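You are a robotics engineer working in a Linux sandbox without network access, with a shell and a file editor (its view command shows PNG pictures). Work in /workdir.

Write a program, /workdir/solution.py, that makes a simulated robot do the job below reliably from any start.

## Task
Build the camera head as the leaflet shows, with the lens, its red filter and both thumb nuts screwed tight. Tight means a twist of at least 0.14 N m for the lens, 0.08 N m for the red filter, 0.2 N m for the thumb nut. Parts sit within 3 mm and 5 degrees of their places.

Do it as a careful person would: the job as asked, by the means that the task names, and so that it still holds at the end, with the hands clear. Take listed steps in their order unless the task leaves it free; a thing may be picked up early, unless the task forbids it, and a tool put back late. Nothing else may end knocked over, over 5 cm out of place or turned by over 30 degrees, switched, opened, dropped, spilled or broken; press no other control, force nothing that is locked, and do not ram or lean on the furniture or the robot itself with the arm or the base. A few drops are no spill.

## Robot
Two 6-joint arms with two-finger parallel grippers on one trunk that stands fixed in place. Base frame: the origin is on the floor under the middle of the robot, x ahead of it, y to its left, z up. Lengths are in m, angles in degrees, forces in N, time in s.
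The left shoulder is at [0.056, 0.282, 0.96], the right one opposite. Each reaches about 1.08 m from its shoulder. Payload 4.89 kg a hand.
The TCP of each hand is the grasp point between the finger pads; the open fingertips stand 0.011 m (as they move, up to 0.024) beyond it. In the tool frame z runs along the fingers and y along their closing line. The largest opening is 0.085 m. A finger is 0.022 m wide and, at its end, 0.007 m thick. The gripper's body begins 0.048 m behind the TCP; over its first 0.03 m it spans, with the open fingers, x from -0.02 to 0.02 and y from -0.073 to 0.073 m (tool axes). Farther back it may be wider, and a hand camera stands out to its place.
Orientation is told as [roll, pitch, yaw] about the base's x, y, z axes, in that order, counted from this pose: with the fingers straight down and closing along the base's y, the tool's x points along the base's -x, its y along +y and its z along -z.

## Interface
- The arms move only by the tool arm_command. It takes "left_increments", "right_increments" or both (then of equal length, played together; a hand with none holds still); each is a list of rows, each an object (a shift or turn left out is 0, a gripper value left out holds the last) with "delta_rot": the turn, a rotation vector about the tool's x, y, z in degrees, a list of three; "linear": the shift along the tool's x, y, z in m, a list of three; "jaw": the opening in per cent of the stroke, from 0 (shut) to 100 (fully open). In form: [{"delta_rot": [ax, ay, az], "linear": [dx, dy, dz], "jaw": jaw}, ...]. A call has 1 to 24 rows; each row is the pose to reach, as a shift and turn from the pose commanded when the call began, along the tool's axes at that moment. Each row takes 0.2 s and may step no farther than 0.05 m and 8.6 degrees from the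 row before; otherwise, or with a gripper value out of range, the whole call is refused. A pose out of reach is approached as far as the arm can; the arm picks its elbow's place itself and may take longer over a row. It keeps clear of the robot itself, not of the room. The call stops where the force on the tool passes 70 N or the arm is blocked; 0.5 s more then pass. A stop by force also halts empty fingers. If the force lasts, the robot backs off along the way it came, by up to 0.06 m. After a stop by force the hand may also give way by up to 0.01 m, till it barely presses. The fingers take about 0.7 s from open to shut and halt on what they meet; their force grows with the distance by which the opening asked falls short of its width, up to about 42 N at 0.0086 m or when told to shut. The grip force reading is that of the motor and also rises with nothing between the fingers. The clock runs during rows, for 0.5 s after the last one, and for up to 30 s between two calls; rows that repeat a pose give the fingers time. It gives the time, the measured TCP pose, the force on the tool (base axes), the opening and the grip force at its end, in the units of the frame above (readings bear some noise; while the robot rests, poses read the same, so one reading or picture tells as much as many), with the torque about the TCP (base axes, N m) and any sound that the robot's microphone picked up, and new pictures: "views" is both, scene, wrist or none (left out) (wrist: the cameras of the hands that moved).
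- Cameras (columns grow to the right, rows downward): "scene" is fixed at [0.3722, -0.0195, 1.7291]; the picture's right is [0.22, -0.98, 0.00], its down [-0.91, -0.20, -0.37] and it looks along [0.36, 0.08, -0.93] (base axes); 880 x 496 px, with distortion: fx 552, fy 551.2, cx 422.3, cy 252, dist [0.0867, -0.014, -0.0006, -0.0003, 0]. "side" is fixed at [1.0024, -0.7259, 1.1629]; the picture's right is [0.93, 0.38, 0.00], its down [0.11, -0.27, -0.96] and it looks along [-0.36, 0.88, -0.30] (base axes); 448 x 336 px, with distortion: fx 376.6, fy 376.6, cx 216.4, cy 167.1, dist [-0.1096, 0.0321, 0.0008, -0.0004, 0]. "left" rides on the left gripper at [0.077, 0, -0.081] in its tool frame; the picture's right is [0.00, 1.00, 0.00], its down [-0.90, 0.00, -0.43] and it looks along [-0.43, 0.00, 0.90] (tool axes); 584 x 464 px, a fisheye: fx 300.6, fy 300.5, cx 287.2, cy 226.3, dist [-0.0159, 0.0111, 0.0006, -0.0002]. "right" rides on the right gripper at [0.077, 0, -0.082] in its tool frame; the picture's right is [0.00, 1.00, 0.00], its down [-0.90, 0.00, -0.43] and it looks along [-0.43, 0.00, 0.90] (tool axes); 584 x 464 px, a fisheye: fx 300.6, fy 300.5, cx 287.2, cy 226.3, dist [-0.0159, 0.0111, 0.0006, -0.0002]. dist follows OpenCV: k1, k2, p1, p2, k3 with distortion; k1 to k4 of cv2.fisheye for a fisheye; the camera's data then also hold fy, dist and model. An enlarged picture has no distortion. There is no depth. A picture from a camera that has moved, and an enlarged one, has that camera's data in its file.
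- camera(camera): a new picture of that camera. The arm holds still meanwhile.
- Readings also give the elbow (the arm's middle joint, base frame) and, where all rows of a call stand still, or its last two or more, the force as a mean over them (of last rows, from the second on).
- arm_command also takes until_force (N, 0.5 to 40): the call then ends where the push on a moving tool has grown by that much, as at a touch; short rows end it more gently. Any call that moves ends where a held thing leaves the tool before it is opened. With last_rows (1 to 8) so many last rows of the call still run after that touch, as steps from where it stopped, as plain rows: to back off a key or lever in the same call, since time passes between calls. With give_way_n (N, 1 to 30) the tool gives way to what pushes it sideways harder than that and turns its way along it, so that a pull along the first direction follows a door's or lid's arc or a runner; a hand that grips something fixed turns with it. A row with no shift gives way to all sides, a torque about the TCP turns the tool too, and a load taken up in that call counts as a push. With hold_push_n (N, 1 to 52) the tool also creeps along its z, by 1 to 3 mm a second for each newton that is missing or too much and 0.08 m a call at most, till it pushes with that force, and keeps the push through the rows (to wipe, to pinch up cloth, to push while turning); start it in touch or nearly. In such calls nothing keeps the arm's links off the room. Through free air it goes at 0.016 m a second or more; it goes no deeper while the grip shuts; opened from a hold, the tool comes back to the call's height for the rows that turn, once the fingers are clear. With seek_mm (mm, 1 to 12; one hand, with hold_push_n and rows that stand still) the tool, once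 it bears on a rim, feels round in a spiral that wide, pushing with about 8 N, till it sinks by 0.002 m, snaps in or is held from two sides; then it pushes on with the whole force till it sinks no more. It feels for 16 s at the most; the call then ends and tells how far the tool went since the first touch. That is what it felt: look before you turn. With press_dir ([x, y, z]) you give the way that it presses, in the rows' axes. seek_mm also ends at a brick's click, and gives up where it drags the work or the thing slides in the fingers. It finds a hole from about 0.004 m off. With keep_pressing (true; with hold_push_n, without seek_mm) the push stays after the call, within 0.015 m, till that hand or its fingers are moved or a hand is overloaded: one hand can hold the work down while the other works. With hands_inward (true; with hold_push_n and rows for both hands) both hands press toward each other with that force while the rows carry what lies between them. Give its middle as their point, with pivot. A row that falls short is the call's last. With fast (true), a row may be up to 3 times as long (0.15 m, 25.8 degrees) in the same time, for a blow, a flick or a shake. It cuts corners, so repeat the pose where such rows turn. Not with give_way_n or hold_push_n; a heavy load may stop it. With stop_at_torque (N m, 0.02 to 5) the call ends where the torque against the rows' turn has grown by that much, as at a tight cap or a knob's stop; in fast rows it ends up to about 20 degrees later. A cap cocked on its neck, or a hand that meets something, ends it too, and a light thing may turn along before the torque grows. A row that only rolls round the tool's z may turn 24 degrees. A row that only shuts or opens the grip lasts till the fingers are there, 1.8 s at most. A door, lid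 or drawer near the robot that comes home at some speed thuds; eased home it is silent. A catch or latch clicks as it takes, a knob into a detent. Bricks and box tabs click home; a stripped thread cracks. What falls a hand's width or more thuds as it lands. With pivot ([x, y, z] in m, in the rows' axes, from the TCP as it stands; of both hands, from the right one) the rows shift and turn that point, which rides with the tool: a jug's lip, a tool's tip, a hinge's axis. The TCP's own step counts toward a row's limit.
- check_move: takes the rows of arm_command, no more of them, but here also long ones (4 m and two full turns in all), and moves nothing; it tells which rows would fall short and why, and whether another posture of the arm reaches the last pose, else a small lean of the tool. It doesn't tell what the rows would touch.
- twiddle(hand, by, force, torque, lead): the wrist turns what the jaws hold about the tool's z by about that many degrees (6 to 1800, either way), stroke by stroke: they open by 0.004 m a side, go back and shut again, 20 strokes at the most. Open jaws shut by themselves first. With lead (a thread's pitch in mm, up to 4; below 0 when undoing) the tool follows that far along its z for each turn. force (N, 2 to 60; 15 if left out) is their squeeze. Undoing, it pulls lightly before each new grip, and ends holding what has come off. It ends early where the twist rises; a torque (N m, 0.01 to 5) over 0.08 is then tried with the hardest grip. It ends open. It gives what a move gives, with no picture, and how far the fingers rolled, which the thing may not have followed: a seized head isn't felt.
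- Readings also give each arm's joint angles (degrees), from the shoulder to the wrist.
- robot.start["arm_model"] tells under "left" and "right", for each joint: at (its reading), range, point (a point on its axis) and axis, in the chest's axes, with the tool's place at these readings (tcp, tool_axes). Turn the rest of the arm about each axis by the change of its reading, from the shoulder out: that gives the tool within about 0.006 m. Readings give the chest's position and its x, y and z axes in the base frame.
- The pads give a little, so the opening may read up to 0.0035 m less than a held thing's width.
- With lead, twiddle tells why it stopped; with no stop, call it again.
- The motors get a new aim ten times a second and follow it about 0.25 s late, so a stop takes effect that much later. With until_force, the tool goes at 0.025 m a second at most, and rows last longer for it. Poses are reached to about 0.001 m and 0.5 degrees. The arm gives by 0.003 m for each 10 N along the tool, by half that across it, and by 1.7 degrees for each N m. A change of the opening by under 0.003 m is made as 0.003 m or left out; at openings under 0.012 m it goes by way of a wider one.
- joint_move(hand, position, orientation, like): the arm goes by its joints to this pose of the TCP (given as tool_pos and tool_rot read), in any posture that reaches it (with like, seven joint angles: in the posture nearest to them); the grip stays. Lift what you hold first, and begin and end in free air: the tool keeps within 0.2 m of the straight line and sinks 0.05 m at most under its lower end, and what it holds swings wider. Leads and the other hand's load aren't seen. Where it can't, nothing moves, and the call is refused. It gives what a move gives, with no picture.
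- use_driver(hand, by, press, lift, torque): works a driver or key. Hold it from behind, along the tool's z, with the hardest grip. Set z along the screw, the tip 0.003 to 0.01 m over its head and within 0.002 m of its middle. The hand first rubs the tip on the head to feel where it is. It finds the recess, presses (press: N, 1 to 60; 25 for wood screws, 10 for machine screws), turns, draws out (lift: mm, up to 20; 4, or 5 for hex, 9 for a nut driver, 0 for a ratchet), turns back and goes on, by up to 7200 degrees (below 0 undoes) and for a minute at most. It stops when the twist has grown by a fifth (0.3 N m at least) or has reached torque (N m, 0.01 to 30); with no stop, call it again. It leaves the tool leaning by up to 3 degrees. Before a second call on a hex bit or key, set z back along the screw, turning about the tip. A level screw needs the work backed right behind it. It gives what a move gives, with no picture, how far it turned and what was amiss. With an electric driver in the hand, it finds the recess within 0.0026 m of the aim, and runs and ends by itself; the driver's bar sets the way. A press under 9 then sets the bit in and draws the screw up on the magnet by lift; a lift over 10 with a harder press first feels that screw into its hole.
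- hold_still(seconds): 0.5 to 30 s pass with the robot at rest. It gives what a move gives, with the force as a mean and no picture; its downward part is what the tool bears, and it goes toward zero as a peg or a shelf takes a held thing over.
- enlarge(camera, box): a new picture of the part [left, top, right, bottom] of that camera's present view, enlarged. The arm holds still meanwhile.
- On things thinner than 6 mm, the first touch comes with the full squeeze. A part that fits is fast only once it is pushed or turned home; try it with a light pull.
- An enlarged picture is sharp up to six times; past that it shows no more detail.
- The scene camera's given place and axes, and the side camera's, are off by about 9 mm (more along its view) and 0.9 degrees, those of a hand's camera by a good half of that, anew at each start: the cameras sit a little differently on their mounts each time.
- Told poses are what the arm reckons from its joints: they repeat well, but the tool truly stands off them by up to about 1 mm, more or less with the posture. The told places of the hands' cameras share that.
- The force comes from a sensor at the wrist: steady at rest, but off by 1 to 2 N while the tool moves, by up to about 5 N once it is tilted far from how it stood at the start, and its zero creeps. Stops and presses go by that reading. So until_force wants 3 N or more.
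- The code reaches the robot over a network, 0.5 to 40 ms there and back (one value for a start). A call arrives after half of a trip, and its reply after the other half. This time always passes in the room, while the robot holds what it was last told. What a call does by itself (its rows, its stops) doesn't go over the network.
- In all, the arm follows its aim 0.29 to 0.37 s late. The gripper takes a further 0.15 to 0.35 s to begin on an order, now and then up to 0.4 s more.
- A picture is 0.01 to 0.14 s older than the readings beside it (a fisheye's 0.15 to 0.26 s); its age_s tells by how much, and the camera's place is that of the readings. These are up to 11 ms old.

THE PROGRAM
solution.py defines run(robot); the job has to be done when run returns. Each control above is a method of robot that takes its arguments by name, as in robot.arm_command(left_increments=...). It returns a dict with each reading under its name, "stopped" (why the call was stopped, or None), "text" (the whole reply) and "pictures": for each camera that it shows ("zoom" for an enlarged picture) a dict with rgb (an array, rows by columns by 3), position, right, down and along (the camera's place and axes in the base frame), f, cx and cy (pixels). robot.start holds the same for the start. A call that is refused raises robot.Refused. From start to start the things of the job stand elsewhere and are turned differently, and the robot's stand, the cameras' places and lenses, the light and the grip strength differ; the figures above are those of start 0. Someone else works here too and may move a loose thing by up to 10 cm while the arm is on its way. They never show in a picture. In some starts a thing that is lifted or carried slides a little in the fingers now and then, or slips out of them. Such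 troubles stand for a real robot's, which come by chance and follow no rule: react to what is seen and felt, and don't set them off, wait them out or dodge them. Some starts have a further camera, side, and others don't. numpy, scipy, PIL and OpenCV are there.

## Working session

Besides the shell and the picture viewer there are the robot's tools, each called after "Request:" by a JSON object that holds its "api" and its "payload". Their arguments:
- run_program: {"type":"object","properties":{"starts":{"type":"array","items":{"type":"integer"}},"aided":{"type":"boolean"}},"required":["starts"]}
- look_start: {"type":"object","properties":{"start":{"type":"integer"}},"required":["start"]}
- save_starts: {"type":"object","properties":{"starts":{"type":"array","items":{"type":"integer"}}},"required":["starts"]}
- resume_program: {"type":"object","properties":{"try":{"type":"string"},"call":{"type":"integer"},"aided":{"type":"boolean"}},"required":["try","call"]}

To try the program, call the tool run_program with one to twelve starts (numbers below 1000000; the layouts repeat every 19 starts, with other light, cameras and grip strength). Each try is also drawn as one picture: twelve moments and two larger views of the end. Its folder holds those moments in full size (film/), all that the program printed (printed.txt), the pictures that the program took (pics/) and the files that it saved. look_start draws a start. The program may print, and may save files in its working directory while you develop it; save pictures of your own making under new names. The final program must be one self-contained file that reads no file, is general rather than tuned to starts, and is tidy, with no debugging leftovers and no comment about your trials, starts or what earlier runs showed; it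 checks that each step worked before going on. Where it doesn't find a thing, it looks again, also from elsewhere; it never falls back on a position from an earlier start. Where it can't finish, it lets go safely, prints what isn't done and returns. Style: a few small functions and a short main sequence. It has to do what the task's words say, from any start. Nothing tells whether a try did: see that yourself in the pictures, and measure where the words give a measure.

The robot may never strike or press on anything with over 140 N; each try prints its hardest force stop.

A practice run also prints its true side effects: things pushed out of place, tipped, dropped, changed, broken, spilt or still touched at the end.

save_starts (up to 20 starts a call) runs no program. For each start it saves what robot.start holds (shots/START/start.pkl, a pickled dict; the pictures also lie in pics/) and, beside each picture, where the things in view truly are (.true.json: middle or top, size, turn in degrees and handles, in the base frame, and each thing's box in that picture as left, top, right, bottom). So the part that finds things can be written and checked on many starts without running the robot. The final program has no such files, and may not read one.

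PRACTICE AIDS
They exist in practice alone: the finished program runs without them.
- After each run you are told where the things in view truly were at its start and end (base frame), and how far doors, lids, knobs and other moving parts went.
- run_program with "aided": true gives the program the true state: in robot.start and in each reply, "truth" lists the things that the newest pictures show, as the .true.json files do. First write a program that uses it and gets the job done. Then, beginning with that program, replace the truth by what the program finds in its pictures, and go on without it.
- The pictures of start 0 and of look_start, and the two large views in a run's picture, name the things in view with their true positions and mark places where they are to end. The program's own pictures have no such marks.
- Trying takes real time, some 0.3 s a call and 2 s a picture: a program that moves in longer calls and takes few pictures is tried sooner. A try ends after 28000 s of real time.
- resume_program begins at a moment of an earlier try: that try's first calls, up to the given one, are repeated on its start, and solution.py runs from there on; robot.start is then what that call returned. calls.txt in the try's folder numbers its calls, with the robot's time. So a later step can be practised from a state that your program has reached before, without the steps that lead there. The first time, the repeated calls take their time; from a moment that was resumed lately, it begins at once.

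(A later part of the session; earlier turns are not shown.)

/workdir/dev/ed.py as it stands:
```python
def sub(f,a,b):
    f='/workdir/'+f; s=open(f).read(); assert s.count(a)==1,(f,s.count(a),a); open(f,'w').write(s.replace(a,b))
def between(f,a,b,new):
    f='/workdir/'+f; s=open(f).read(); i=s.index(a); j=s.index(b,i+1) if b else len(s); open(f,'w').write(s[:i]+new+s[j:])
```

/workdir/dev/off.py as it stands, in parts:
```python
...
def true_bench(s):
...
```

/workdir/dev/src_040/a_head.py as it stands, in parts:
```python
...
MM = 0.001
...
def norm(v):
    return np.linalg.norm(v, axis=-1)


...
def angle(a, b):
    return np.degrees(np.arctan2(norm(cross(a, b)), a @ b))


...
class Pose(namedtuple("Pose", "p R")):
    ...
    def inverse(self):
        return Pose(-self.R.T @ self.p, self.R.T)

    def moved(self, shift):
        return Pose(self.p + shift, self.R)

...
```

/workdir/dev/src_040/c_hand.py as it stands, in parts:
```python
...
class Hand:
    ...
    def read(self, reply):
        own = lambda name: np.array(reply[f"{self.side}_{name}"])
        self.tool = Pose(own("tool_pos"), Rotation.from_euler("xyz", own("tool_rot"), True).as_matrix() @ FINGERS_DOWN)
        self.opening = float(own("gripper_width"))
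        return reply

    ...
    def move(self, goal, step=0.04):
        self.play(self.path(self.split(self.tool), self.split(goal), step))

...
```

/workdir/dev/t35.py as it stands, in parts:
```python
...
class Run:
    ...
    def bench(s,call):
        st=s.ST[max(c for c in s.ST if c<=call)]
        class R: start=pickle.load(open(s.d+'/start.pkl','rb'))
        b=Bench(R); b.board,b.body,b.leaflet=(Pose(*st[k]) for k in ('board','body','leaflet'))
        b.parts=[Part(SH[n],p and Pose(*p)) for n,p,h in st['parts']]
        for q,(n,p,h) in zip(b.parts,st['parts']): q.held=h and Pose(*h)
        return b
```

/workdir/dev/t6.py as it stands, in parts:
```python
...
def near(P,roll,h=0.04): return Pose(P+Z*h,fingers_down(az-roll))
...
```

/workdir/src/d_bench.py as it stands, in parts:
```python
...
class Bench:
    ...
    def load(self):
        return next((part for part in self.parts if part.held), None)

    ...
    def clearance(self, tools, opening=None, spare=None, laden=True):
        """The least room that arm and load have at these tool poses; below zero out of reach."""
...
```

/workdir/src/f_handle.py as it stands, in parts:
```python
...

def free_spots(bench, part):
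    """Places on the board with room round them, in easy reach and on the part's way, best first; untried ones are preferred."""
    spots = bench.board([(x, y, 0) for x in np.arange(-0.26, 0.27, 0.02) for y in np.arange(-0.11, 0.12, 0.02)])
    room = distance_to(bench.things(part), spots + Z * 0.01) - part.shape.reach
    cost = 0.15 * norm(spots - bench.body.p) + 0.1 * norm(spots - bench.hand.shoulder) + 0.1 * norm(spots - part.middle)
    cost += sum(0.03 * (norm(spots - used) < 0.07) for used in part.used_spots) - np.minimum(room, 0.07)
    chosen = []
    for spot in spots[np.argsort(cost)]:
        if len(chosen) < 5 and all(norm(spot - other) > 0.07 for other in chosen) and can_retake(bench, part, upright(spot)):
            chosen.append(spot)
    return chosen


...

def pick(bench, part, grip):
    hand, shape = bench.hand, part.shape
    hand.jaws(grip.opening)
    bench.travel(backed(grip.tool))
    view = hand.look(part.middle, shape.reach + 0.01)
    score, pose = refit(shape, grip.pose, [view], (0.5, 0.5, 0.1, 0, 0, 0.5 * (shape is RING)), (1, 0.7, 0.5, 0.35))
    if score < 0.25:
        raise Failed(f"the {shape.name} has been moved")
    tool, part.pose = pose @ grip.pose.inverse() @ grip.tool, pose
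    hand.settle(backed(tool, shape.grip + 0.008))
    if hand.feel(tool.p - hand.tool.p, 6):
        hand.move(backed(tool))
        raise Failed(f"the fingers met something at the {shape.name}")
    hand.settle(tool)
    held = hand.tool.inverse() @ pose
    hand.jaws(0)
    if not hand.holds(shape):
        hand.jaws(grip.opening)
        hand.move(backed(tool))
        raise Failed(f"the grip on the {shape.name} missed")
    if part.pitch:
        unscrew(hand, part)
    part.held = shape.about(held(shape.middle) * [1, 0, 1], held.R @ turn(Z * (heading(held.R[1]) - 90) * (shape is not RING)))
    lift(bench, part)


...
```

View /workdir/dev/m0.png

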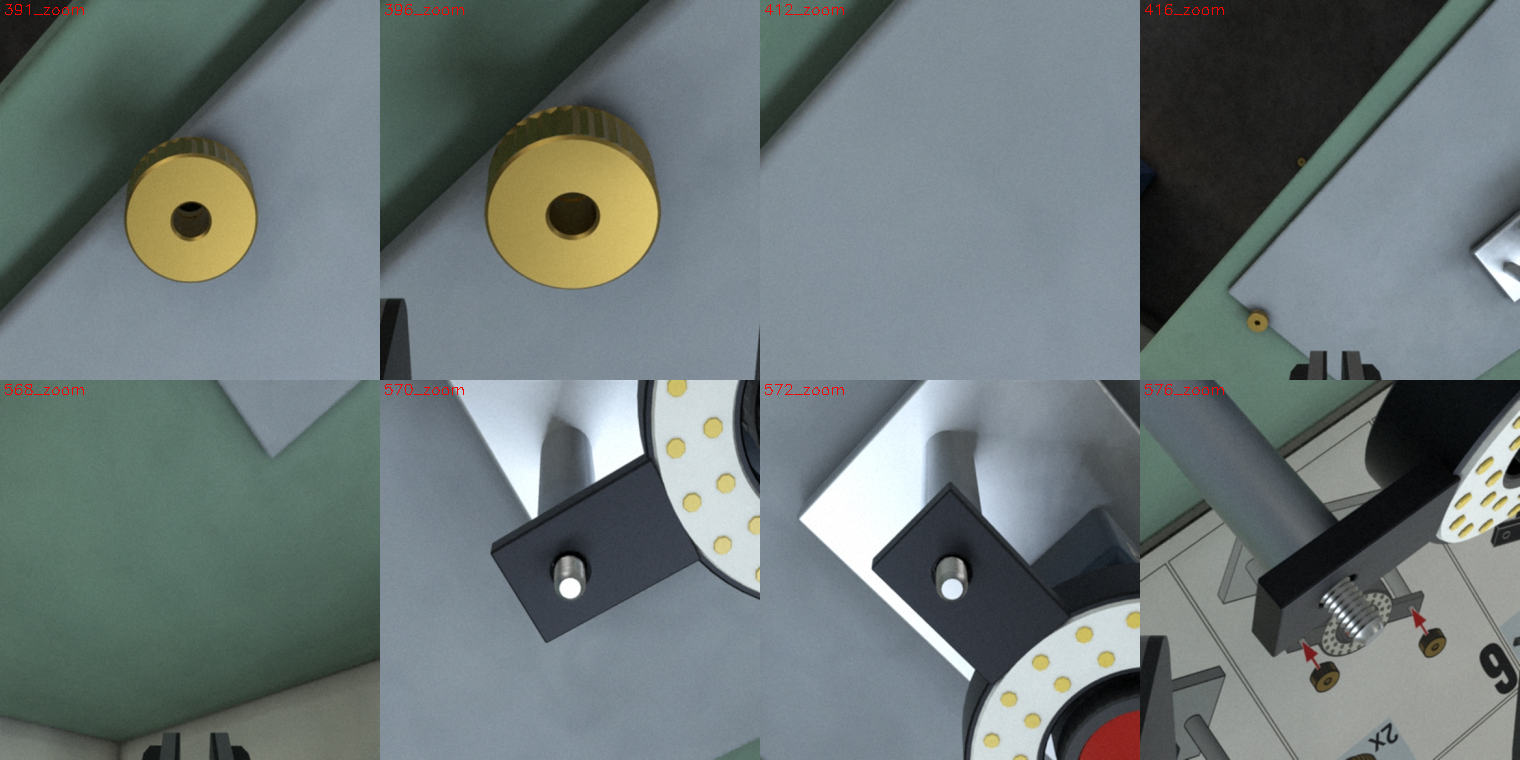

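```bash
cd /workdir && cat dev/t10.py && cat dev/ed.py && grep -n "def lift" -B2 -A8 src/*.py && grep -n "import" src/a*.py && cat dev/mk.sh
```

```text
exec(open('/workdir/dev/off.py').read())
SS={LENS:[(0,53.9)],FILTER:[(0,94.8)],SPACER:[(60,12),(-60,12)],RING:[(0,86)],NUT:[(60,104),(-60,104)]}
for s in map(int,sys.argv[1:]) if sys.argv[1:] else range(19):
    b=true_bench(s); t0=time.time(); out=[]; h=b.hand
    for (_,stud),y in zip(MARKS,((0,20,-20),(180,160,200))): t=b.above(stud+Z*.04,y); b.travel(t); out.append('%d/%d'%(angle(t.axis,-Z),h.posture(t).roll))
    for shape in (LENS,FILTER,SPACER,RING,NUT):
        for part,(x,z) in zip([p for p in b.parts if p.shape is shape],SS[shape]):
            o=shape.name.split()[-1][:4]+'(%d)'%angle(part.pose.axis,Z)
            if shape is SPACER and part.pose.axis[2]<0: pass
            try:
              for k in range(4):
                for t in b.stations(part.middle,.2,2,20): b.travel(t)
                g=choose_grip(b,part); h.opening=g.opening; b.travel(backed(g.tool)); held=g.tool.inverse()@g.pose
                o+=' [lean%d t%d r%d g%d a%d]'%(angle(g.tool.axis,-Z),angle(held.axis,-Z),h.posture(g.tool).roll,(g.opening-shape.width)*1000+.5,round(held(Z*(shape.height-shape.grip/2))[0]*1000)) if not(g.straight and angle(g.tool.axis,-Z)<1 and g.opening>min(.084,shape.width+.013)) else ''
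                part.held=held; h.tool=g.tool.moved(Z*LIFT); h.opening=shape.width
                if g.straight: break
                t=sdp(b,part,held); b.travel(t.moved(Z*LIFT)); part.used_spots.append((t@held).p); part.pose=(t@held).moved(-Z*b.drop); part.held=None; h.tool=backed(t); h.opening=min(.085,shape.width+.014)
                o+='>(%d,%d)r%d'%(*(b.board.inverse()(part.pose.p)[:2]*100),h.posture(t).roll)
              seat=b.body@upright((x*MM,0,z*MM))
              tools=[seat@upright((0,0,0),yaw)@part.held.inverse() for yaw in range(0,360,180 if shape is RING else 15)]
              ok=[t for t in tools if b.clearance([t,t.moved(Z*(max(.113-z*MM,0)+.025))],min(.085,shape.width+.01),laden=False)>.002]
              S=[q for q in SEATS if q.shape is shape and abs(q.place[0]-x*MM)<.001][0]; t=in_line(b,part,S,HOVER,(90,-90)); b.travel(t); t=in_line(b,part,S,S.entry+.004,(0,180) if shape is RING else (90,-90)); t=t.moved(Z*(S.place[2]-S.entry-.004)); o+=' r%d c%.1f'%(h.posture(t).roll,1000*b.clearance([t],min(.085,shape.width+.014),laden=False)); ok=[t]
              t=min(ok,key=lambda t:abs(h.posture(t).roll)); part.pose=t@part.held; part.held=None; h.tool=backed(t); h.opening=min(.085,shape.width+.014)
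              b.travel(b.above(np.array([x*MM,0,HOVER+.03]))); b.head=b.head.joined(shape,S.place); b.parts.remove(part)
            except (Failed,ValueError,AttributeError) as e: o+=' FAIL '+str(e); part.held=None
            out.append(o)
    print(s,'%.0fs cpu %.0f'%(b.rows*.2,time.time()-t0),' | '.join(out),flush=True)
def sub(f,a,b):
    f='/workdir/'+f; s=open(f).read(); assert s.count(a)==1,(f,s.count(a),a); open(f,'w').write(s.replace(a,b))
def between(f,a,b,new):
    f='/workdir/'+f; s=open(f).read(); i=s.index(a); j=s.index(b,i+1) if b else len(s); open(f,'w').write(s[:i]+new+s[j:])
src/f_handle.py-129-
src/f_handle.py-130-
src/f_handle.py:131:def lift(bench, part):
src/f_handle.py-132-    """Raises the held part straight up, clear of the studs if it is over the body."""
src/f_handle.py-133-    foot = bench.body.inverse()(bench.hand.tool(part.held.p))
src/f_handle.py-134-    rise = max(HOVER - foot[2], 0) if (abs(foot[:2]) < (0.08, 0.045)).all() else LIFT
src/f_handle.py-135-    bench.hand.move(bench.hand.tool.moved(Z * rise), 0.015)
src/f_handle.py-136-
src/f_handle.py-137-
src/f_handle.py-138-def regard(bench, part):
src/f_handle.py-139-    """Measures how the part sits in the fingers; tells how far it has slid since that was last done."""
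2:from collections import namedtuple
3:from contextlib import suppress
4:from copy import copy
5:from functools import cache
6:from itertools import cycle, product, tee
8:import cv2
9:import numpy as np
10:from scipy.optimize import least_squares
11:from scipy.spatial.transform import Rotation
cd /workdir; cat src/*.py $@ > solution.py; python3 -c "import ast;ast.parse(open('solution.py').read())"; date
```

```bash
cd /workdir && rm -rf dev/src_044 && cp -r src dev/src_044 && python - <<'E'
exec(open('dev/ed.py').read())
import glob
a=glob.glob('src/a*.py')[0]
sub(a,'from itertools import cycle, product, tee','from itertools import cycle, product, takewhile, tee')
sub('src/f_handle.py','''def regard(bench, part):
''','''def bring_in(bench):
    """Carries the load in from the table's near edges, as far as is clear, so that it isn't raised high beside them."""
    hand, inner_corner = bench.hand, np.array([-0.22, -0.06, 0])
    shift = bench.board.R @ np.maximum(inner_corner - bench.board.inverse()(hand.tool.p), 0)
    wanted = np.clip(bench.clearance([hand.tool]) - 1 * MM, 0.005, 0.026)
    way = [hand.tool.moved(shift * share) for share in np.linspace(0, 1, 16)]
    if clear := list(takewhile(lambda tool: norm(shift) > 0.01 and bench.clearance([tool]) > wanted, way)):
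        hand.move(clear[-1], 0.02)


def regard(bench, part):
''')
sub('src/f_handle.py','''        pick(bench, part, grip)
        if grip.straight:''','''        pick(bench, part, grip)
        bring_in(bench)
        if grip.straight:''')
E
cat dev/off.py; grep -n "def fetch" -A12 src/f_handle.py
```

```text
import sys,pickle,glob,time,json,os
for f in sorted(os.path.basename(f)[:-3] for f in glob.glob('/workdir/src/*.py')): exec(compile(open(f'/workdir/src/{f}.py').read(),f,'exec'))
np.set_printoptions(suppress=True,linewidth=200,precision=2)
def loadv(f,mount=None):
    p=pickle.load(open(f+'.pkl','rb')); p['rgb']=cv2.imread(f+'.png')[...,::-1].copy()
    R=Rotation.from_matrix(np.c_[p['right'],p['down'],p['along']]).as_matrix()
    return View.of(p,Pose(p['tool_p'],R@CAMERA_MOUNT.R.T),mount or CAMERA_MOUNT)
def draw(v,shape,pose,size=440,crop=None,color=(0,0,255)):
    im=(v.image[...,::-1]*255).astype(np.uint8).copy(); _,uv,_=v.outline(shape,pose,shape.width/25)
    if crop:
        c=v.pixels(pose(shape.middle)); h=shape.reach*crop*v.scale(pose(shape.middle)); sc=size/2/h
        M=np.c_[np.eye(2)*sc,size/2-c*sc]
    else: M=np.c_[np.eye(2)*size/max(im.shape[:2]),[0,0]]
    im=cv2.warpAffine(im,M,(size,size),flags=cv2.INTER_CUBIC)
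    for q in uv@M[:,:2].T+M[:,2]: cv2.circle(im,tuple(q.round().astype(int)),0,color,-1)
    return im
def sheet(ims,cols,f='/workdir/dev/v.png'):
    ims=ims+[ims[0]*0]*(-len(ims)%cols); cv2.imwrite(f,np.vstack([np.hstack(ims[i:i+cols]) for i in range(0,len(ims),cols)]))

def scene_view(n):
    K=np.array([[n['f'],0,n['cx']],[0,n.get('fy',n['f']),n['cy']],[0,0,1]]); K2=K.copy(); K2[1,1]=n['f']
    p=dict(n); p['rgb']=cv2.undistort(n['rgb'],K,np.array(n['dist']),None,K2) if 'dist' in n else n['rgb']
    return View.of(p,camera_pose(p))
TRUTH=pickle.load(open('/workdir/dev/truth.pkl','rb'))
def true(s,name): return [t for t in TRUTH[s%19] if t['name']==name]
SH={'lens':LENS,'red filter':FILTER,'spacer':SPACER,'ring light':RING,'thumb nut':NUT}
def true_pose(t,board):
    shape=SH[t['name']]; c=np.array(t['centre']); tilt=t['tilt']
    if shape is LENS: d=level(t['yaw']+180)
    else:
        q=board.inverse()(c); d=board.R@(X*np.sign(q[0]) if abs(q[0])-.31>abs(q[1])-.16 else Y*np.sign(q[1]))
    a=Z*np.cos(np.radians(tilt))+d*np.sin(np.radians(tilt))
    return shape.about(c,turn(swing(Z,a))@turn(Z*t['yaw']))
class FakeRobot:
    def __init__(s,n): s.start=pickle.load(open(f'/workdir/shots/{n%19}/start.pkl','rb'))
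def true_bench(s):
    b=Bench(FakeRobot(s)); t=true(s,'camera kit board')[0]; b.board=upright(t['centre'][:2]+[0.75],t['yaw']); b.body=b.board@upright((0,.045,0))
    tl=true(s,'leaflet'); L={0:(-20,330,0),3:(0,310,0),6:(0,360,0),7:(0,330,0),16:(0,330,0)}
    P=upright(tl[0]['centre'][:2]+[0.74],tl[0]['yaw']) if tl else b.board@upright((L[s%19][0]*MM,L[s%19][1]*MM,-.01))
    b.leaflet=P@Pose(-Y*0.0965,turn(-X*30))
    b.parts=[Part(SH[t['name']],true_pose(t,b.board)) for t in TRUTH[s%19] if t['name'] in SH]
    b.hand,b.idle=sorted((b.hand,b.idle),key=lambda hand:norm(hand.shoulder-b.body.p)+0.1*hand.sign)
    b.hand.tool=b.hand.home
    def play(poses): b.rows+=len(poses)+4.5; b.hand.tool=poses[-1] if poses else b.hand.tool
    b.rows=0; b.hand.play=play; b.hand.look=lambda p,r:None
    return b
np.set_printoptions(suppress=True,linewidth=200,precision=2)
def run_views(d):
    V=pickle.load(open(d+'/views.pkl','rb')); fs=[f for f in sorted(glob.glob(d+'/pics/*_zoom.png'),key=lambda f:int(os.path.basename(f).split('_')[0]))]
    fs=[f for f in fs if cv2.imread(f).shape[1]!=880]
    out=[]; fs=fs[-len(V):]
    for r,f in zip(V,fs):
        v=View(np.sqrt(cv2.imread(f)[...,::-1].astype(np.float32)/255),r['f'],r['centre'],Pose(*r['carrier']),Pose(*r['mount'])); v.by=r['by']; v.point=r['point']; v.radius=r['radius']; v.file=f; out.append(v)
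    return out
def text(pose): return f"{pose.p*1000} axis {np.degrees(pose.axis)} yaw {heading(pose.R[:,0]):.2f}"

def sdp(b,part,held):
    spots=free_spots(b,part)
    for rest in product(RESTS,(0,3*MM,6*MM)):
        t=set_down_pose(b,part,held,spots,*rest)
        if t: b.drop=rest[1]; return t
194:def fetch(bench, part):
195-    """Ends with the part held straight from its top, by way of free spots where it lies awkwardly."""
196-    for _ in range(4):
197-        locate(bench, part)
198-        grip = choose_grip(bench, part)
199-        pick(bench, part, grip)
200-        bring_in(bench)
201-        if grip.straight:
202-            return
203-        set_down(bench, part)
204-    raise Failed(f"the {part.shape.name} won't stand upright")
```

```bash
cd /workdir && python - <<'E'
s=open('dev/t10.py').read()
s=s.replace("b=true_bench(s); t0=time.time(); out=[]; h=b.hand","""b=true_bench(s); t0=time.time(); out=[]; h=b.hand; EXP=[]; _p=h.play
    def play(poses,b=b,EXP=EXP,_p=_p):
        if b.load:
            for t in poses:
                q=b.board.inverse()(t(b.load.held(b.load.shape.middle))); EXP.append((min(q[1]+.21,q[0]+.38),q[2]))
        _p(poses)
    h.play=play""")
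s=s.replace("h.opening=shape.width\n","h.opening=shape.width\n                if os.environ.get('IN'): bring_in(b)\n")
s=s.replace("    print(s,'%.0fs","    E=np.array(EXP); near=E[E[:,1]>.07]; print(s,'nearest edge when above 7 cm: %.0f cm; worst height/edge %.2f'%(near[:,0].min()*100,(E[:,1]/np.maximum(E[:,0],.01)).max()),'FAIL' if any('FAIL' in o for o in out) else '',flush=True)\n    0 and print(s,'%.0fs")
open('dev/t42.py','w').write(s)
E
export OMP_NUM_THREADS=1 OPENBLAS_NUM_THREADS=1; (python dev/t42.py > /tmp/a.txt 2>&1 &  IN=1 python dev/t42.py > /tmp/b.txt 2>&1; wait); paste /tmp/a.txt /tmp/b.txt
```

```text
0 nearest edge when above 7 cm: 8 cm; worst height/edge 1.53 	0 nearest edge when above 7 cm: 10 cm; worst height/edge 1.11 
1 nearest edge when above 7 cm: 10 cm; worst height/edge 1.14 	1 nearest edge when above 7 cm: 10 cm; worst height/edge 1.00 
2 nearest edge when above 7 cm: 10 cm; worst height/edge 1.48 	2 nearest edge when above 7 cm: 12 cm; worst height/edge 1.12 
3 nearest edge when above 7 cm: 8 cm; worst height/edge 1.90 	3 nearest edge when above 7 cm: 14 cm; worst height/edge 1.31 
4 nearest edge when above 7 cm: 6 cm; worst height/edge 2.32 	4 nearest edge when above 7 cm: 10 cm; worst height/edge 1.48 
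5 nearest edge when above 7 cm: 10 cm; worst height/edge 1.45 	5 nearest edge when above 7 cm: 10 cm; worst height/edge 1.45 
6 nearest edge when above 7 cm: 6 cm; worst height/edge 3.06 	6 nearest edge when above 7 cm: 10 cm; worst height/edge 1.89 
7 nearest edge when above 7 cm: 6 cm; worst height/edge 2.28 	7 nearest edge when above 7 cm: 15 cm; worst height/edge 0.99 
8 nearest edge when above 7 cm: 9 cm; worst height/edge 1.61 	8 nearest edge when above 7 cm: 15 cm; worst height/edge 0.99 
9 nearest edge when above 7 cm: 5 cm; worst height/edge 2.65 	9 nearest edge when above 7 cm: 7 cm; worst height/edge 1.44 
10 nearest edge when above 7 cm: 10 cm; worst height/edge 1.27 	10 nearest edge when above 7 cm: 14 cm; worst height/edge 1.27 
11 nearest edge when above 7 cm: 6 cm; worst height/edge 2.44 	11 nearest edge when above 7 cm: 10 cm; worst height/edge 1.42 
12 nearest edge when above 7 cm: 8 cm; worst height/edge 1.34 	12 nearest edge when above 7 cm: 14 cm; worst height/edge 1.02 
13 nearest edge when above 7 cm: 9 cm; worst height/edge 1.33 	13 nearest edge when above 7 cm: 12 cm; worst height/edge 1.17 
14 nearest edge when above 7 cm: 9 cm; worst height/edge 1.90 	14 nearest edge when above 7 cm: 10 cm; worst height/edge 1.90 
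15 nearest edge when above 7 cm: 6 cm; worst height/edge 2.52 	15 nearest edge when above 7 cm: 15 cm; worst height/edge 1.20 
16 nearest edge when above 7 cm: 8 cm; worst height/edge 1.82 	16 nearest edge when above 7 cm: 14 cm; worst height/edge 1.00 
17 nearest edge when above 7 cm: 7 cm; worst height/edge 1.86 	17 nearest edge when above 7 cm: 7 cm; worst height/edge 1.86 
18 nearest edge when above 7 cm: 7 cm; worst height/edge 2.04 	18 nearest edge when above 7 cm: 14 cm; worst height/edge 1.08 
```

```bash
cd /workdir && python - <<'E'
s=open('dev/t42.py').read()
s=s.replace("""        if b.load:
            for t in poses:""","""        if b.load:
            qs=np.array([b.board.inverse()(t(b.load.held(b.load.shape.middle))) for t in [b.hand.tool]+list(poses)]); e=np.minimum(qs[:,1]+.21,qs[:,0]+.38); r=qs[:,2]/e
            if r.max()>1.25: print('   ',s,b.load.shape.name,'tilt %d'%angle(b.load.held.axis,-Z),(qs[0]*100).round(),'>',(qs[r.argmax()]*100).round(),'>',(qs[-1]*100).round(),'%.2f'%r.max())
            for t in poses:""")
open('dev/t43.py','w').write(s)
E
export OMP_NUM_THREADS=1 OPENBLAS_NUM_THREADS=1; (IN=1 python dev/t43.py 3 4 5 6 9 > /tmp/a.txt 2>&1 &  IN=1 python dev/t43.py 10 11 14 17 > /tmp/b.txt 2>&1; wait); cat /tmp/a.txt /tmp/b.txt
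```

```text
    3 lens tilt 59 [12.  5.  6.] > [-12.  -7.  18.] > [-14.  -7.   7.] 1.31
3 nearest edge when above 7 cm: 14 cm; worst height/edge 1.31 
    4 ring light tilt 20 [ 9. 18.  5.] > [-14. -11.  15.] > [-16. -11.   5.] 1.48
4 nearest edge when above 7 cm: 10 cm; worst height/edge 1.48 
    5 lens tilt 80 [-11.  10.   6.] > [ -4. -11.  15.] > [ -4. -11.   6.] 1.45
5 nearest edge when above 7 cm: 10 cm; worst height/edge 1.45 
    6 red filter tilt 0 [-28.   6.   5.] > [-28.   6.  18.] > [ 0.  4. 15.] 1.89
6 nearest edge when above 7 cm: 10 cm; worst height/edge 1.89 
    9 lens tilt 110 [-31.  11.   6.] > [-31.  11.  11.] > [-26.  -3.   6.] 1.44
9 nearest edge when above 7 cm: 7 cm; worst height/edge 1.44 
    10 thumb nut tilt 0 [30. -7.  5.] > [30. -7. 18.] > [-6.  4. 15.] 1.27
10 nearest edge when above 7 cm: 14 cm; worst height/edge 1.27 
    11 lens tilt 70 [-4. 16.  6.] > [-20. -11.  14.] > [-20. -11.   7.] 1.42
11 nearest edge when above 7 cm: 10 cm; worst height/edge 1.42 
    14 spacer tilt 0 [-8. -6.  9.] > [-8. -6. 21.] > [-6.  5. 18.] 1.39
    14 ring light tilt 50 [20. 17.  5.] > [-16. -11.  19.] > [-16. -11.   5.] 1.90
14 nearest edge when above 7 cm: 10 cm; worst height/edge 1.90 
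    17 red filter tilt 0 [-31.   9.   5.] > [-31.   9.  14.] > [-0.  4. 15.] 1.86
17 nearest edge when above 7 cm: 7 cm; worst height/edge 1.86 
```

```bash
cd /workdir && python - <<'E'
exec(open('dev/ed.py').read())
f='src/f_handle.py'
between(f,'def bring_in(bench):','def regard(bench, part):','''def bring_in(bench):
    """Carries the load in from the table's edges, as far as is clear, so that it isn't raised high beside them."""
    hand, shift = bench.hand, inward(bench, bench.hand.tool.p)
    wanted = np.clip(bench.clearance([hand.tool]) - 1 * MM, 0.005, 0.026)
    way = [hand.tool.moved(shift * share) for share in np.linspace(0, 1, 16)]
    clear = list(takewhile(lambda tool: bench.clearance([tool]) > wanted, way))
    if clear and norm(clear[-1].p - hand.tool.p) > 0.01:
        hand.move(clear[-1], 0.02)


''')
sub(f,'''def free_spots(bench, part):
''','''def inward(bench, points):
    """The shifts that take points well away from the table's edges, which run close to the board's left and front."""
    return np.maximum([-0.22, -0.06, 0] - bench.board.inverse()(points), 0) @ bench.board.R.T


def free_spots(bench, part):
''')
sub(f,'''    cost += sum(0.03 * (norm(spots - used) < 0.07) for used in part.used_spots) - np.minimum(room, 0.07)
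''','''    cost += 0.3 * norm(inward(bench, spots)) - np.minimum(room, 0.07)
    cost += sum(0.03 * (norm(spots - used) < 0.07) for used in part.used_spots)
''')
E
export OMP_NUM_THREADS=1 OPENBLAS_NUM_THREADS=1; (IN=1 python dev/t43.py 0 1 2 3 4 5 6 7 8 9 > /tmp/a.txt 2>&1 &  IN=1 python dev/t43.py 10 11 12 13 14 15 16 17 18 > /tmp/b.txt 2>&1; wait); cat /tmp/a.txt /tmp/b.txt
sed 's/h.opening=shape.width$/h.opening=shape.width; bring_in(b)/' dev/t10.py > dev/t44.py; grep -c bring_in dev/t44.py; (python dev/t44.py 0 1 2 3 4 5 6 7 8 9 > /tmp/a.txt 2>&1 &  python dev/t44.py 10 11 12 13 14 15 16 17 18 > /tmp/b.txt 2>&1; wait); cat /tmp/a.txt /tmp/b.txt | cut -c1-330
```

```text
0 nearest edge when above 7 cm: 14 cm; worst height/edge 1.08 
1 nearest edge when above 7 cm: 12 cm; worst height/edge 1.12 
2 nearest edge when above 7 cm: 13 cm; worst height/edge 1.02 
3 nearest edge when above 7 cm: 14 cm; worst height/edge 1.17 
4 nearest edge when above 7 cm: 14 cm; worst height/edge 1.00 
5 nearest edge when above 7 cm: 12 cm; worst height/edge 1.24 
    6 red filter tilt 0 [-28.   6.   5.] > [-28.   6.  18.] > [ 0.  4. 15.] 1.89
6 nearest edge when above 7 cm: 10 cm; worst height/edge 1.89 
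7 nearest edge when above 7 cm: 15 cm; worst height/edge 1.08 
8 nearest edge when above 7 cm: 15 cm; worst height/edge 0.99 
    9 lens tilt 110 [-31.  11.   6.] > [-31.  12.  15.] > [-24.  -1.   6.] 2.00
9 nearest edge when above 7 cm: 7 cm; worst height/edge 2.00 
    10 thumb nut tilt 0 [30. -7.  5.] > [30. -7. 18.] > [-6.  4. 15.] 1.27
10 nearest edge when above 7 cm: 14 cm; worst height/edge 1.27 
11 nearest edge when above 7 cm: 15 cm; worst height/edge 1.08 
12 nearest edge when above 7 cm: 14 cm; worst height/edge 1.08 
13 nearest edge when above 7 cm: 14 cm; worst height/edge 1.08 
14 nearest edge when above 7 cm: 14 cm; worst height/edge 0.99 
15 nearest edge when above 7 cm: 15 cm; worst height/edge 1.20 
16 nearest edge when above 7 cm: 14 cm; worst height/edge 1.00 
    17 red filter tilt 0 [-31.   9.   5.] > [-31.   9.  14.] > [-0.  4. 15.] 1.86
17 nearest edge when above 7 cm: 7 cm; worst height/edge 1.86 
18 nearest edge when above 7 cm: 14 cm; worst height/edge 1.08 
1
0 163s cpu 4 0/47 | 0/-85 | lens(89) [lean49 t40 r-45 g14 a0]>(6,-8)r5 r-29 c7.7 | filt(0) r30 c8.4 | spac(0) r77 c8.4 | spac(0) r74 c8.4 | ligh(0) [lean29 t29 r6 g7 a6]>(-19,-7)r-4 r70 c24.7 | nut(0) r17 c5.4 | nut(0) r-15 c5.4
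1 167s cpu 4 0/94 | 0/-35 | lens(89) [lean29 t59 r-115 g14 a0]>(-2,-9)r-7 r49 c11.2 | filt(0) r-30 c8.4 | spac(0) r74 c8.4 | spac(0) r84 c8.4 | ligh(11) [lean11 t0 r-66 g7 a0] r-60 c24.7 | nut(0) r54 c5.4 | nut(49) [lean40 t10 r37 g14 a0]>(21,-4)r6 r-85 c5.4
2 192s cpu 19 0/36 | 0/-96 | lens(89) [lean0 t90 r51 g14 a0]>(-24,0)r74 [lean50 t40 r48 g14 a0]>(-16,-1)r-3 r-29 c6.5 | filt(0) r-79 c8.4 | spac(0) r76 c8.4 | spac(0) r73 c8.4 | ligh(0) r60 c24.7 | nut(0) [lean10 t10 r37 g14 a9]>(-12,-7)r6 r-13 c5.4 | nut(0) [lean29 t29 r1 g14 a6]>(15,-1)r6 r53 c8.4
3 189s cpu 5 0/34 | 0/-97 | lens(89) [lean29 t59 r-138 g14 a0]>(-16,-4)r30 r78 c26.2 | filt(32) [lean13 t20 r-15 g14 a0]>(-16,-3)r-7 r-31 c8.4 | spac(0) r74 c8.4 | spac(0) r72 c8.4 | ligh(0) r58 c24.7 | nut(0) [lean10 t10 r-3 g14 a0]>(15,4)r4 r4 c5.4 | nut(0) r82 c6.6
4 164s cpu 4 0/45 | 0/-86 | lens(89) [lean39 t49 r-24 g14 a0]>(1,-8)r3 r-20 c6.5 | filt(0) r29 c8.4 | spac(0) r75 c8.4 | spac(0) r73 c8.4 | ligh(10) [lean12 t20 r14 g7 a0]>(21,3)r-5 r69 c24.7 | nut(0) r65 c10.2 | nut(0) r33 c5.4
5 165s cpu 11 0/48 | 0/-83 | lens(89) [lean14 t80 r-8 g14 a0]>(-5,-10)r31 [lean50 t39 r17 g14 a0]>(1,-9)r0 r-7 c7.7 | filt(0) r-27 c8.4 | spac(0) r68 c8.4 | spac(0) r76 c8.4 | ligh(0) r72 c24.7 | nut(0) r78 c8.4 | nut(0) r-3 c5.4
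6 173s cpu 4 0/48 | 0/-75 | lens(89) [lean49 t40 r-61 g14 a0]>(13,-6)r72 r-63 c26.2 | filt(25) [lean25 t0 r-52 g14 a0] r36 c8.4 | spac(0) r58 c8.4 | spac(0) r64 c8.4 | ligh(0) r76 c24.7 | nut(0) [lean10 t10 r2 g14 a0]>(-12,-6)r3 r58 c8.4 | nut(0) r4 c5.4
7 146s cpu 3 0/44 | 0/-86 | lens(89) [lean49 t40 r4 g14 a0]>(-16,-4)r1 r-20 c6.5 | filt(0) r-30 c8.4 | spac(0) r74 c8.4 | spac(0) r73 c8.4 | ligh(0) r69 c24.7 | nut(0) r24 c5.4 | nut(0) r-26 c5.4
8 172s cpu 11 0/40 | 0/-90 | lens(89) [lean14 t100 r24 g14 a0]>(-18,-5)r65 [lean40 t49 r41 g14 a0]>(-14,-10)r0 r-15 c7.7 | filt(0) r54 c8.4 | spac(0) r70 c8.4 | spac(0) r79 c8.4 | ligh(0) r64 c24.7 | nut(0) r80 c6.6 | nut(0) r-60 c5.4
9 179s cpu 13 0/48 | 0/-82 | lens(107) [lean2 t110 r88 g14 a0]>(-25,-2)r61 [lean40 t49 r40 g14 a0]>(0,-9)r-6 r-7 c7.7 | filt(0) r82 c8.4 | spac(0) r68 c8.4 | spac(0) r77 c8.4 | ligh(0) [lean10 t10 r7 g7 a0]>(21,5)r-2 r72 c24.7 | nut(0) r58 c8.4 | nut(0) r27 c5.4
10 149s cpu 4 0/57 | 0/-73 | lens(89) [lean49 t40 r13 g14 a0]>(15,-4)r0 r-7 c6.5 | filt(0) r-77 c8.4 | spac(0) r77 c8.4 | spac(0) r76 c8.4 | ligh(0) r82 c24.7 | nut(0) r-62 c5.4 | nut(0) r-73 c6.6
11 160s cpu 8 0/41 | 0/-89 | lens(89) [lean22 t70 r-25 g14 a-6]>(-16,-5)r27 r85 c26.2 | filt(0) r-24 c8.4 | spac(0) r71 c8.4 | spac(0) r70 c8.4 | ligh(0) r65 c24.7 | nut(0) r1 c5.4 | nut(0) r70 c10.2
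12 152s cpu 4 0/42 | 0/-89 | lens(89) [lean39 t50 r52 g14 a0]>(-15,-4)r0 r-23 c6.5 | filt(0) r-73 c8.4 | spac(0) r72 c8.4 | spac(0) r80 c8.4 | ligh(0) r66 c24.7 | nut(0) r52 c8.4 | nut(0) r-39 c5.4
13 170s cpu 4 0/51 | 0/-79 | lens(89) [lean49 t40 r-31 g14 a0]>(-16,-4)r-4 r-14 c6.5 | filt(0) r55 c8.4 | spac(0) r71 c8.4 | spac(0) r80 c8.4 | ligh(0) r75 c24.7 | nut(0) [lean10 t10 r-52 g14 a0]>(-12,-7)r6 r1 c5.4 | nut(0) r70 c8.4
14 178s cpu 5 0/50 | 0/-82 | lens(89) [lean39 t50 r41 g14 a0]>(-18,-3)r5 r-25 c7.7 | filt(0) r44 c8.4 | spac(0) r70 c8.4 | spac(0) [lean10 t10 r0 g14 a0]>(-18,-5)r6 r67 c8.4 | ligh(13) [lean36 t50 r166 g7 a-6]>(25,1)r83 r74 c24.7 | nut(0) r-29 c5.4 | nut(0) r-62 c5.4
15 156s cpu 4 0/41 | 0/-89 | lens(89) [lean49 t39 r43 g14 a0]>(1,-8)r2 r-23 c6.5 | filt(0) r86 c8.4 | spac(0) r71 c8.4 | spac(0) r70 c8.4 | ligh(0) r66 c24.7 | nut(0) r31 c5.4 | nut(0) r20 c5.4
16 164s cpu 4 0/37 | 0/-94 | lens(89) [lean49 t40 r11 g14 a0]>(0,-8)r-2 r-28 c6.5 | filt(0) r71 c8.4 | spac(0) r77 c8.4 | spac(0) r75 c8.4 | ligh(0) [lean10 t10 r3 g7 a0]>(25,-2)r0 r61 c24.7 | nut(0) r27 c5.4 | nut(0) r55 c8.4
17 156s cpu 4 0/48 | 0/-82 | lens(89) [lean22 t70 r-145 g14 a0]>(-2,-9)r124 r22 c22.1 | filt(0) r-77 c8.4 | spac(0) r68 c8.4 | spac(0) r77 c8.4 | ligh(0) r72 c24.7 | nut(0) r-31 c5.4 | nut(0) r77 c10.2
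18 151s cpu 3 0/43 | 0/-88 | lens(89) [lean49 t39 r28 g14 a0]>(-16,-4)r32 r-72 c26.2 | filt(0) r-42 c8.4 | spac(0) r73 c8.4 | spac(0) r81 c8.4 | ligh(0) r67 c24.7 | nut(0) r-46 c5.4 | nut(0) r-18 c5.4
```

```bash
cd /workdir && bash dev/mk.sh && python -m py_compile solution.py && diff dev/solution_044.py solution.py; cp solution.py dev/solution_045.py; awk 'length>138' solution.py | wc -l; md5sum solution.py
```

```text
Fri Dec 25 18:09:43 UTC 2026
6c6
< from itertools import cycle, product, tee
---
> from itertools import cycle, product, takewhile, tee
957a958,962
> def inward(bench, points):
>     """The shifts that take points well away from the table's edges, which run close to the board's left and front."""
>     return np.maximum([-0.22, -0.06, 0] - bench.board.inverse()(points), 0) @ bench.board.R.T
> 
> 
963c968,969
<     cost += sum(0.03 * (norm(spots - used) < 0.07) for used in part.used_spots) - np.minimum(room, 0.07)
---
>     cost += 0.3 * norm(inward(bench, spots)) - np.minimum(room, 0.07)
>     cost += sum(0.03 * (norm(spots - used) < 0.07) for used in part.used_spots)
1067a1074,1083
> def bring_in(bench):
>     """Carries the load in from the table's edges, as far as is clear, so that it isn't raised high beside them."""
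>     hand, shift = bench.hand, inward(bench, bench.hand.tool.p)
>     wanted = np.clip(bench.clearance([hand.tool]) - 1 * MM, 0.005, 0.026)
>     way = [hand.tool.moved(shift * share) for share in np.linspace(0, 1, 16)]
>     clear = list(takewhile(lambda tool: bench.clearance([tool]) > wanted, way))
>     if clear and norm(clear[-1].p - hand.tool.p) > 0.01:
>         hand.move(clear[-1], 0.02)
> 
> 
1119a1136
>         bring_in(bench)
0
60bb68e429d2ed8f8c6cdc052f31e68c  solution.py
```

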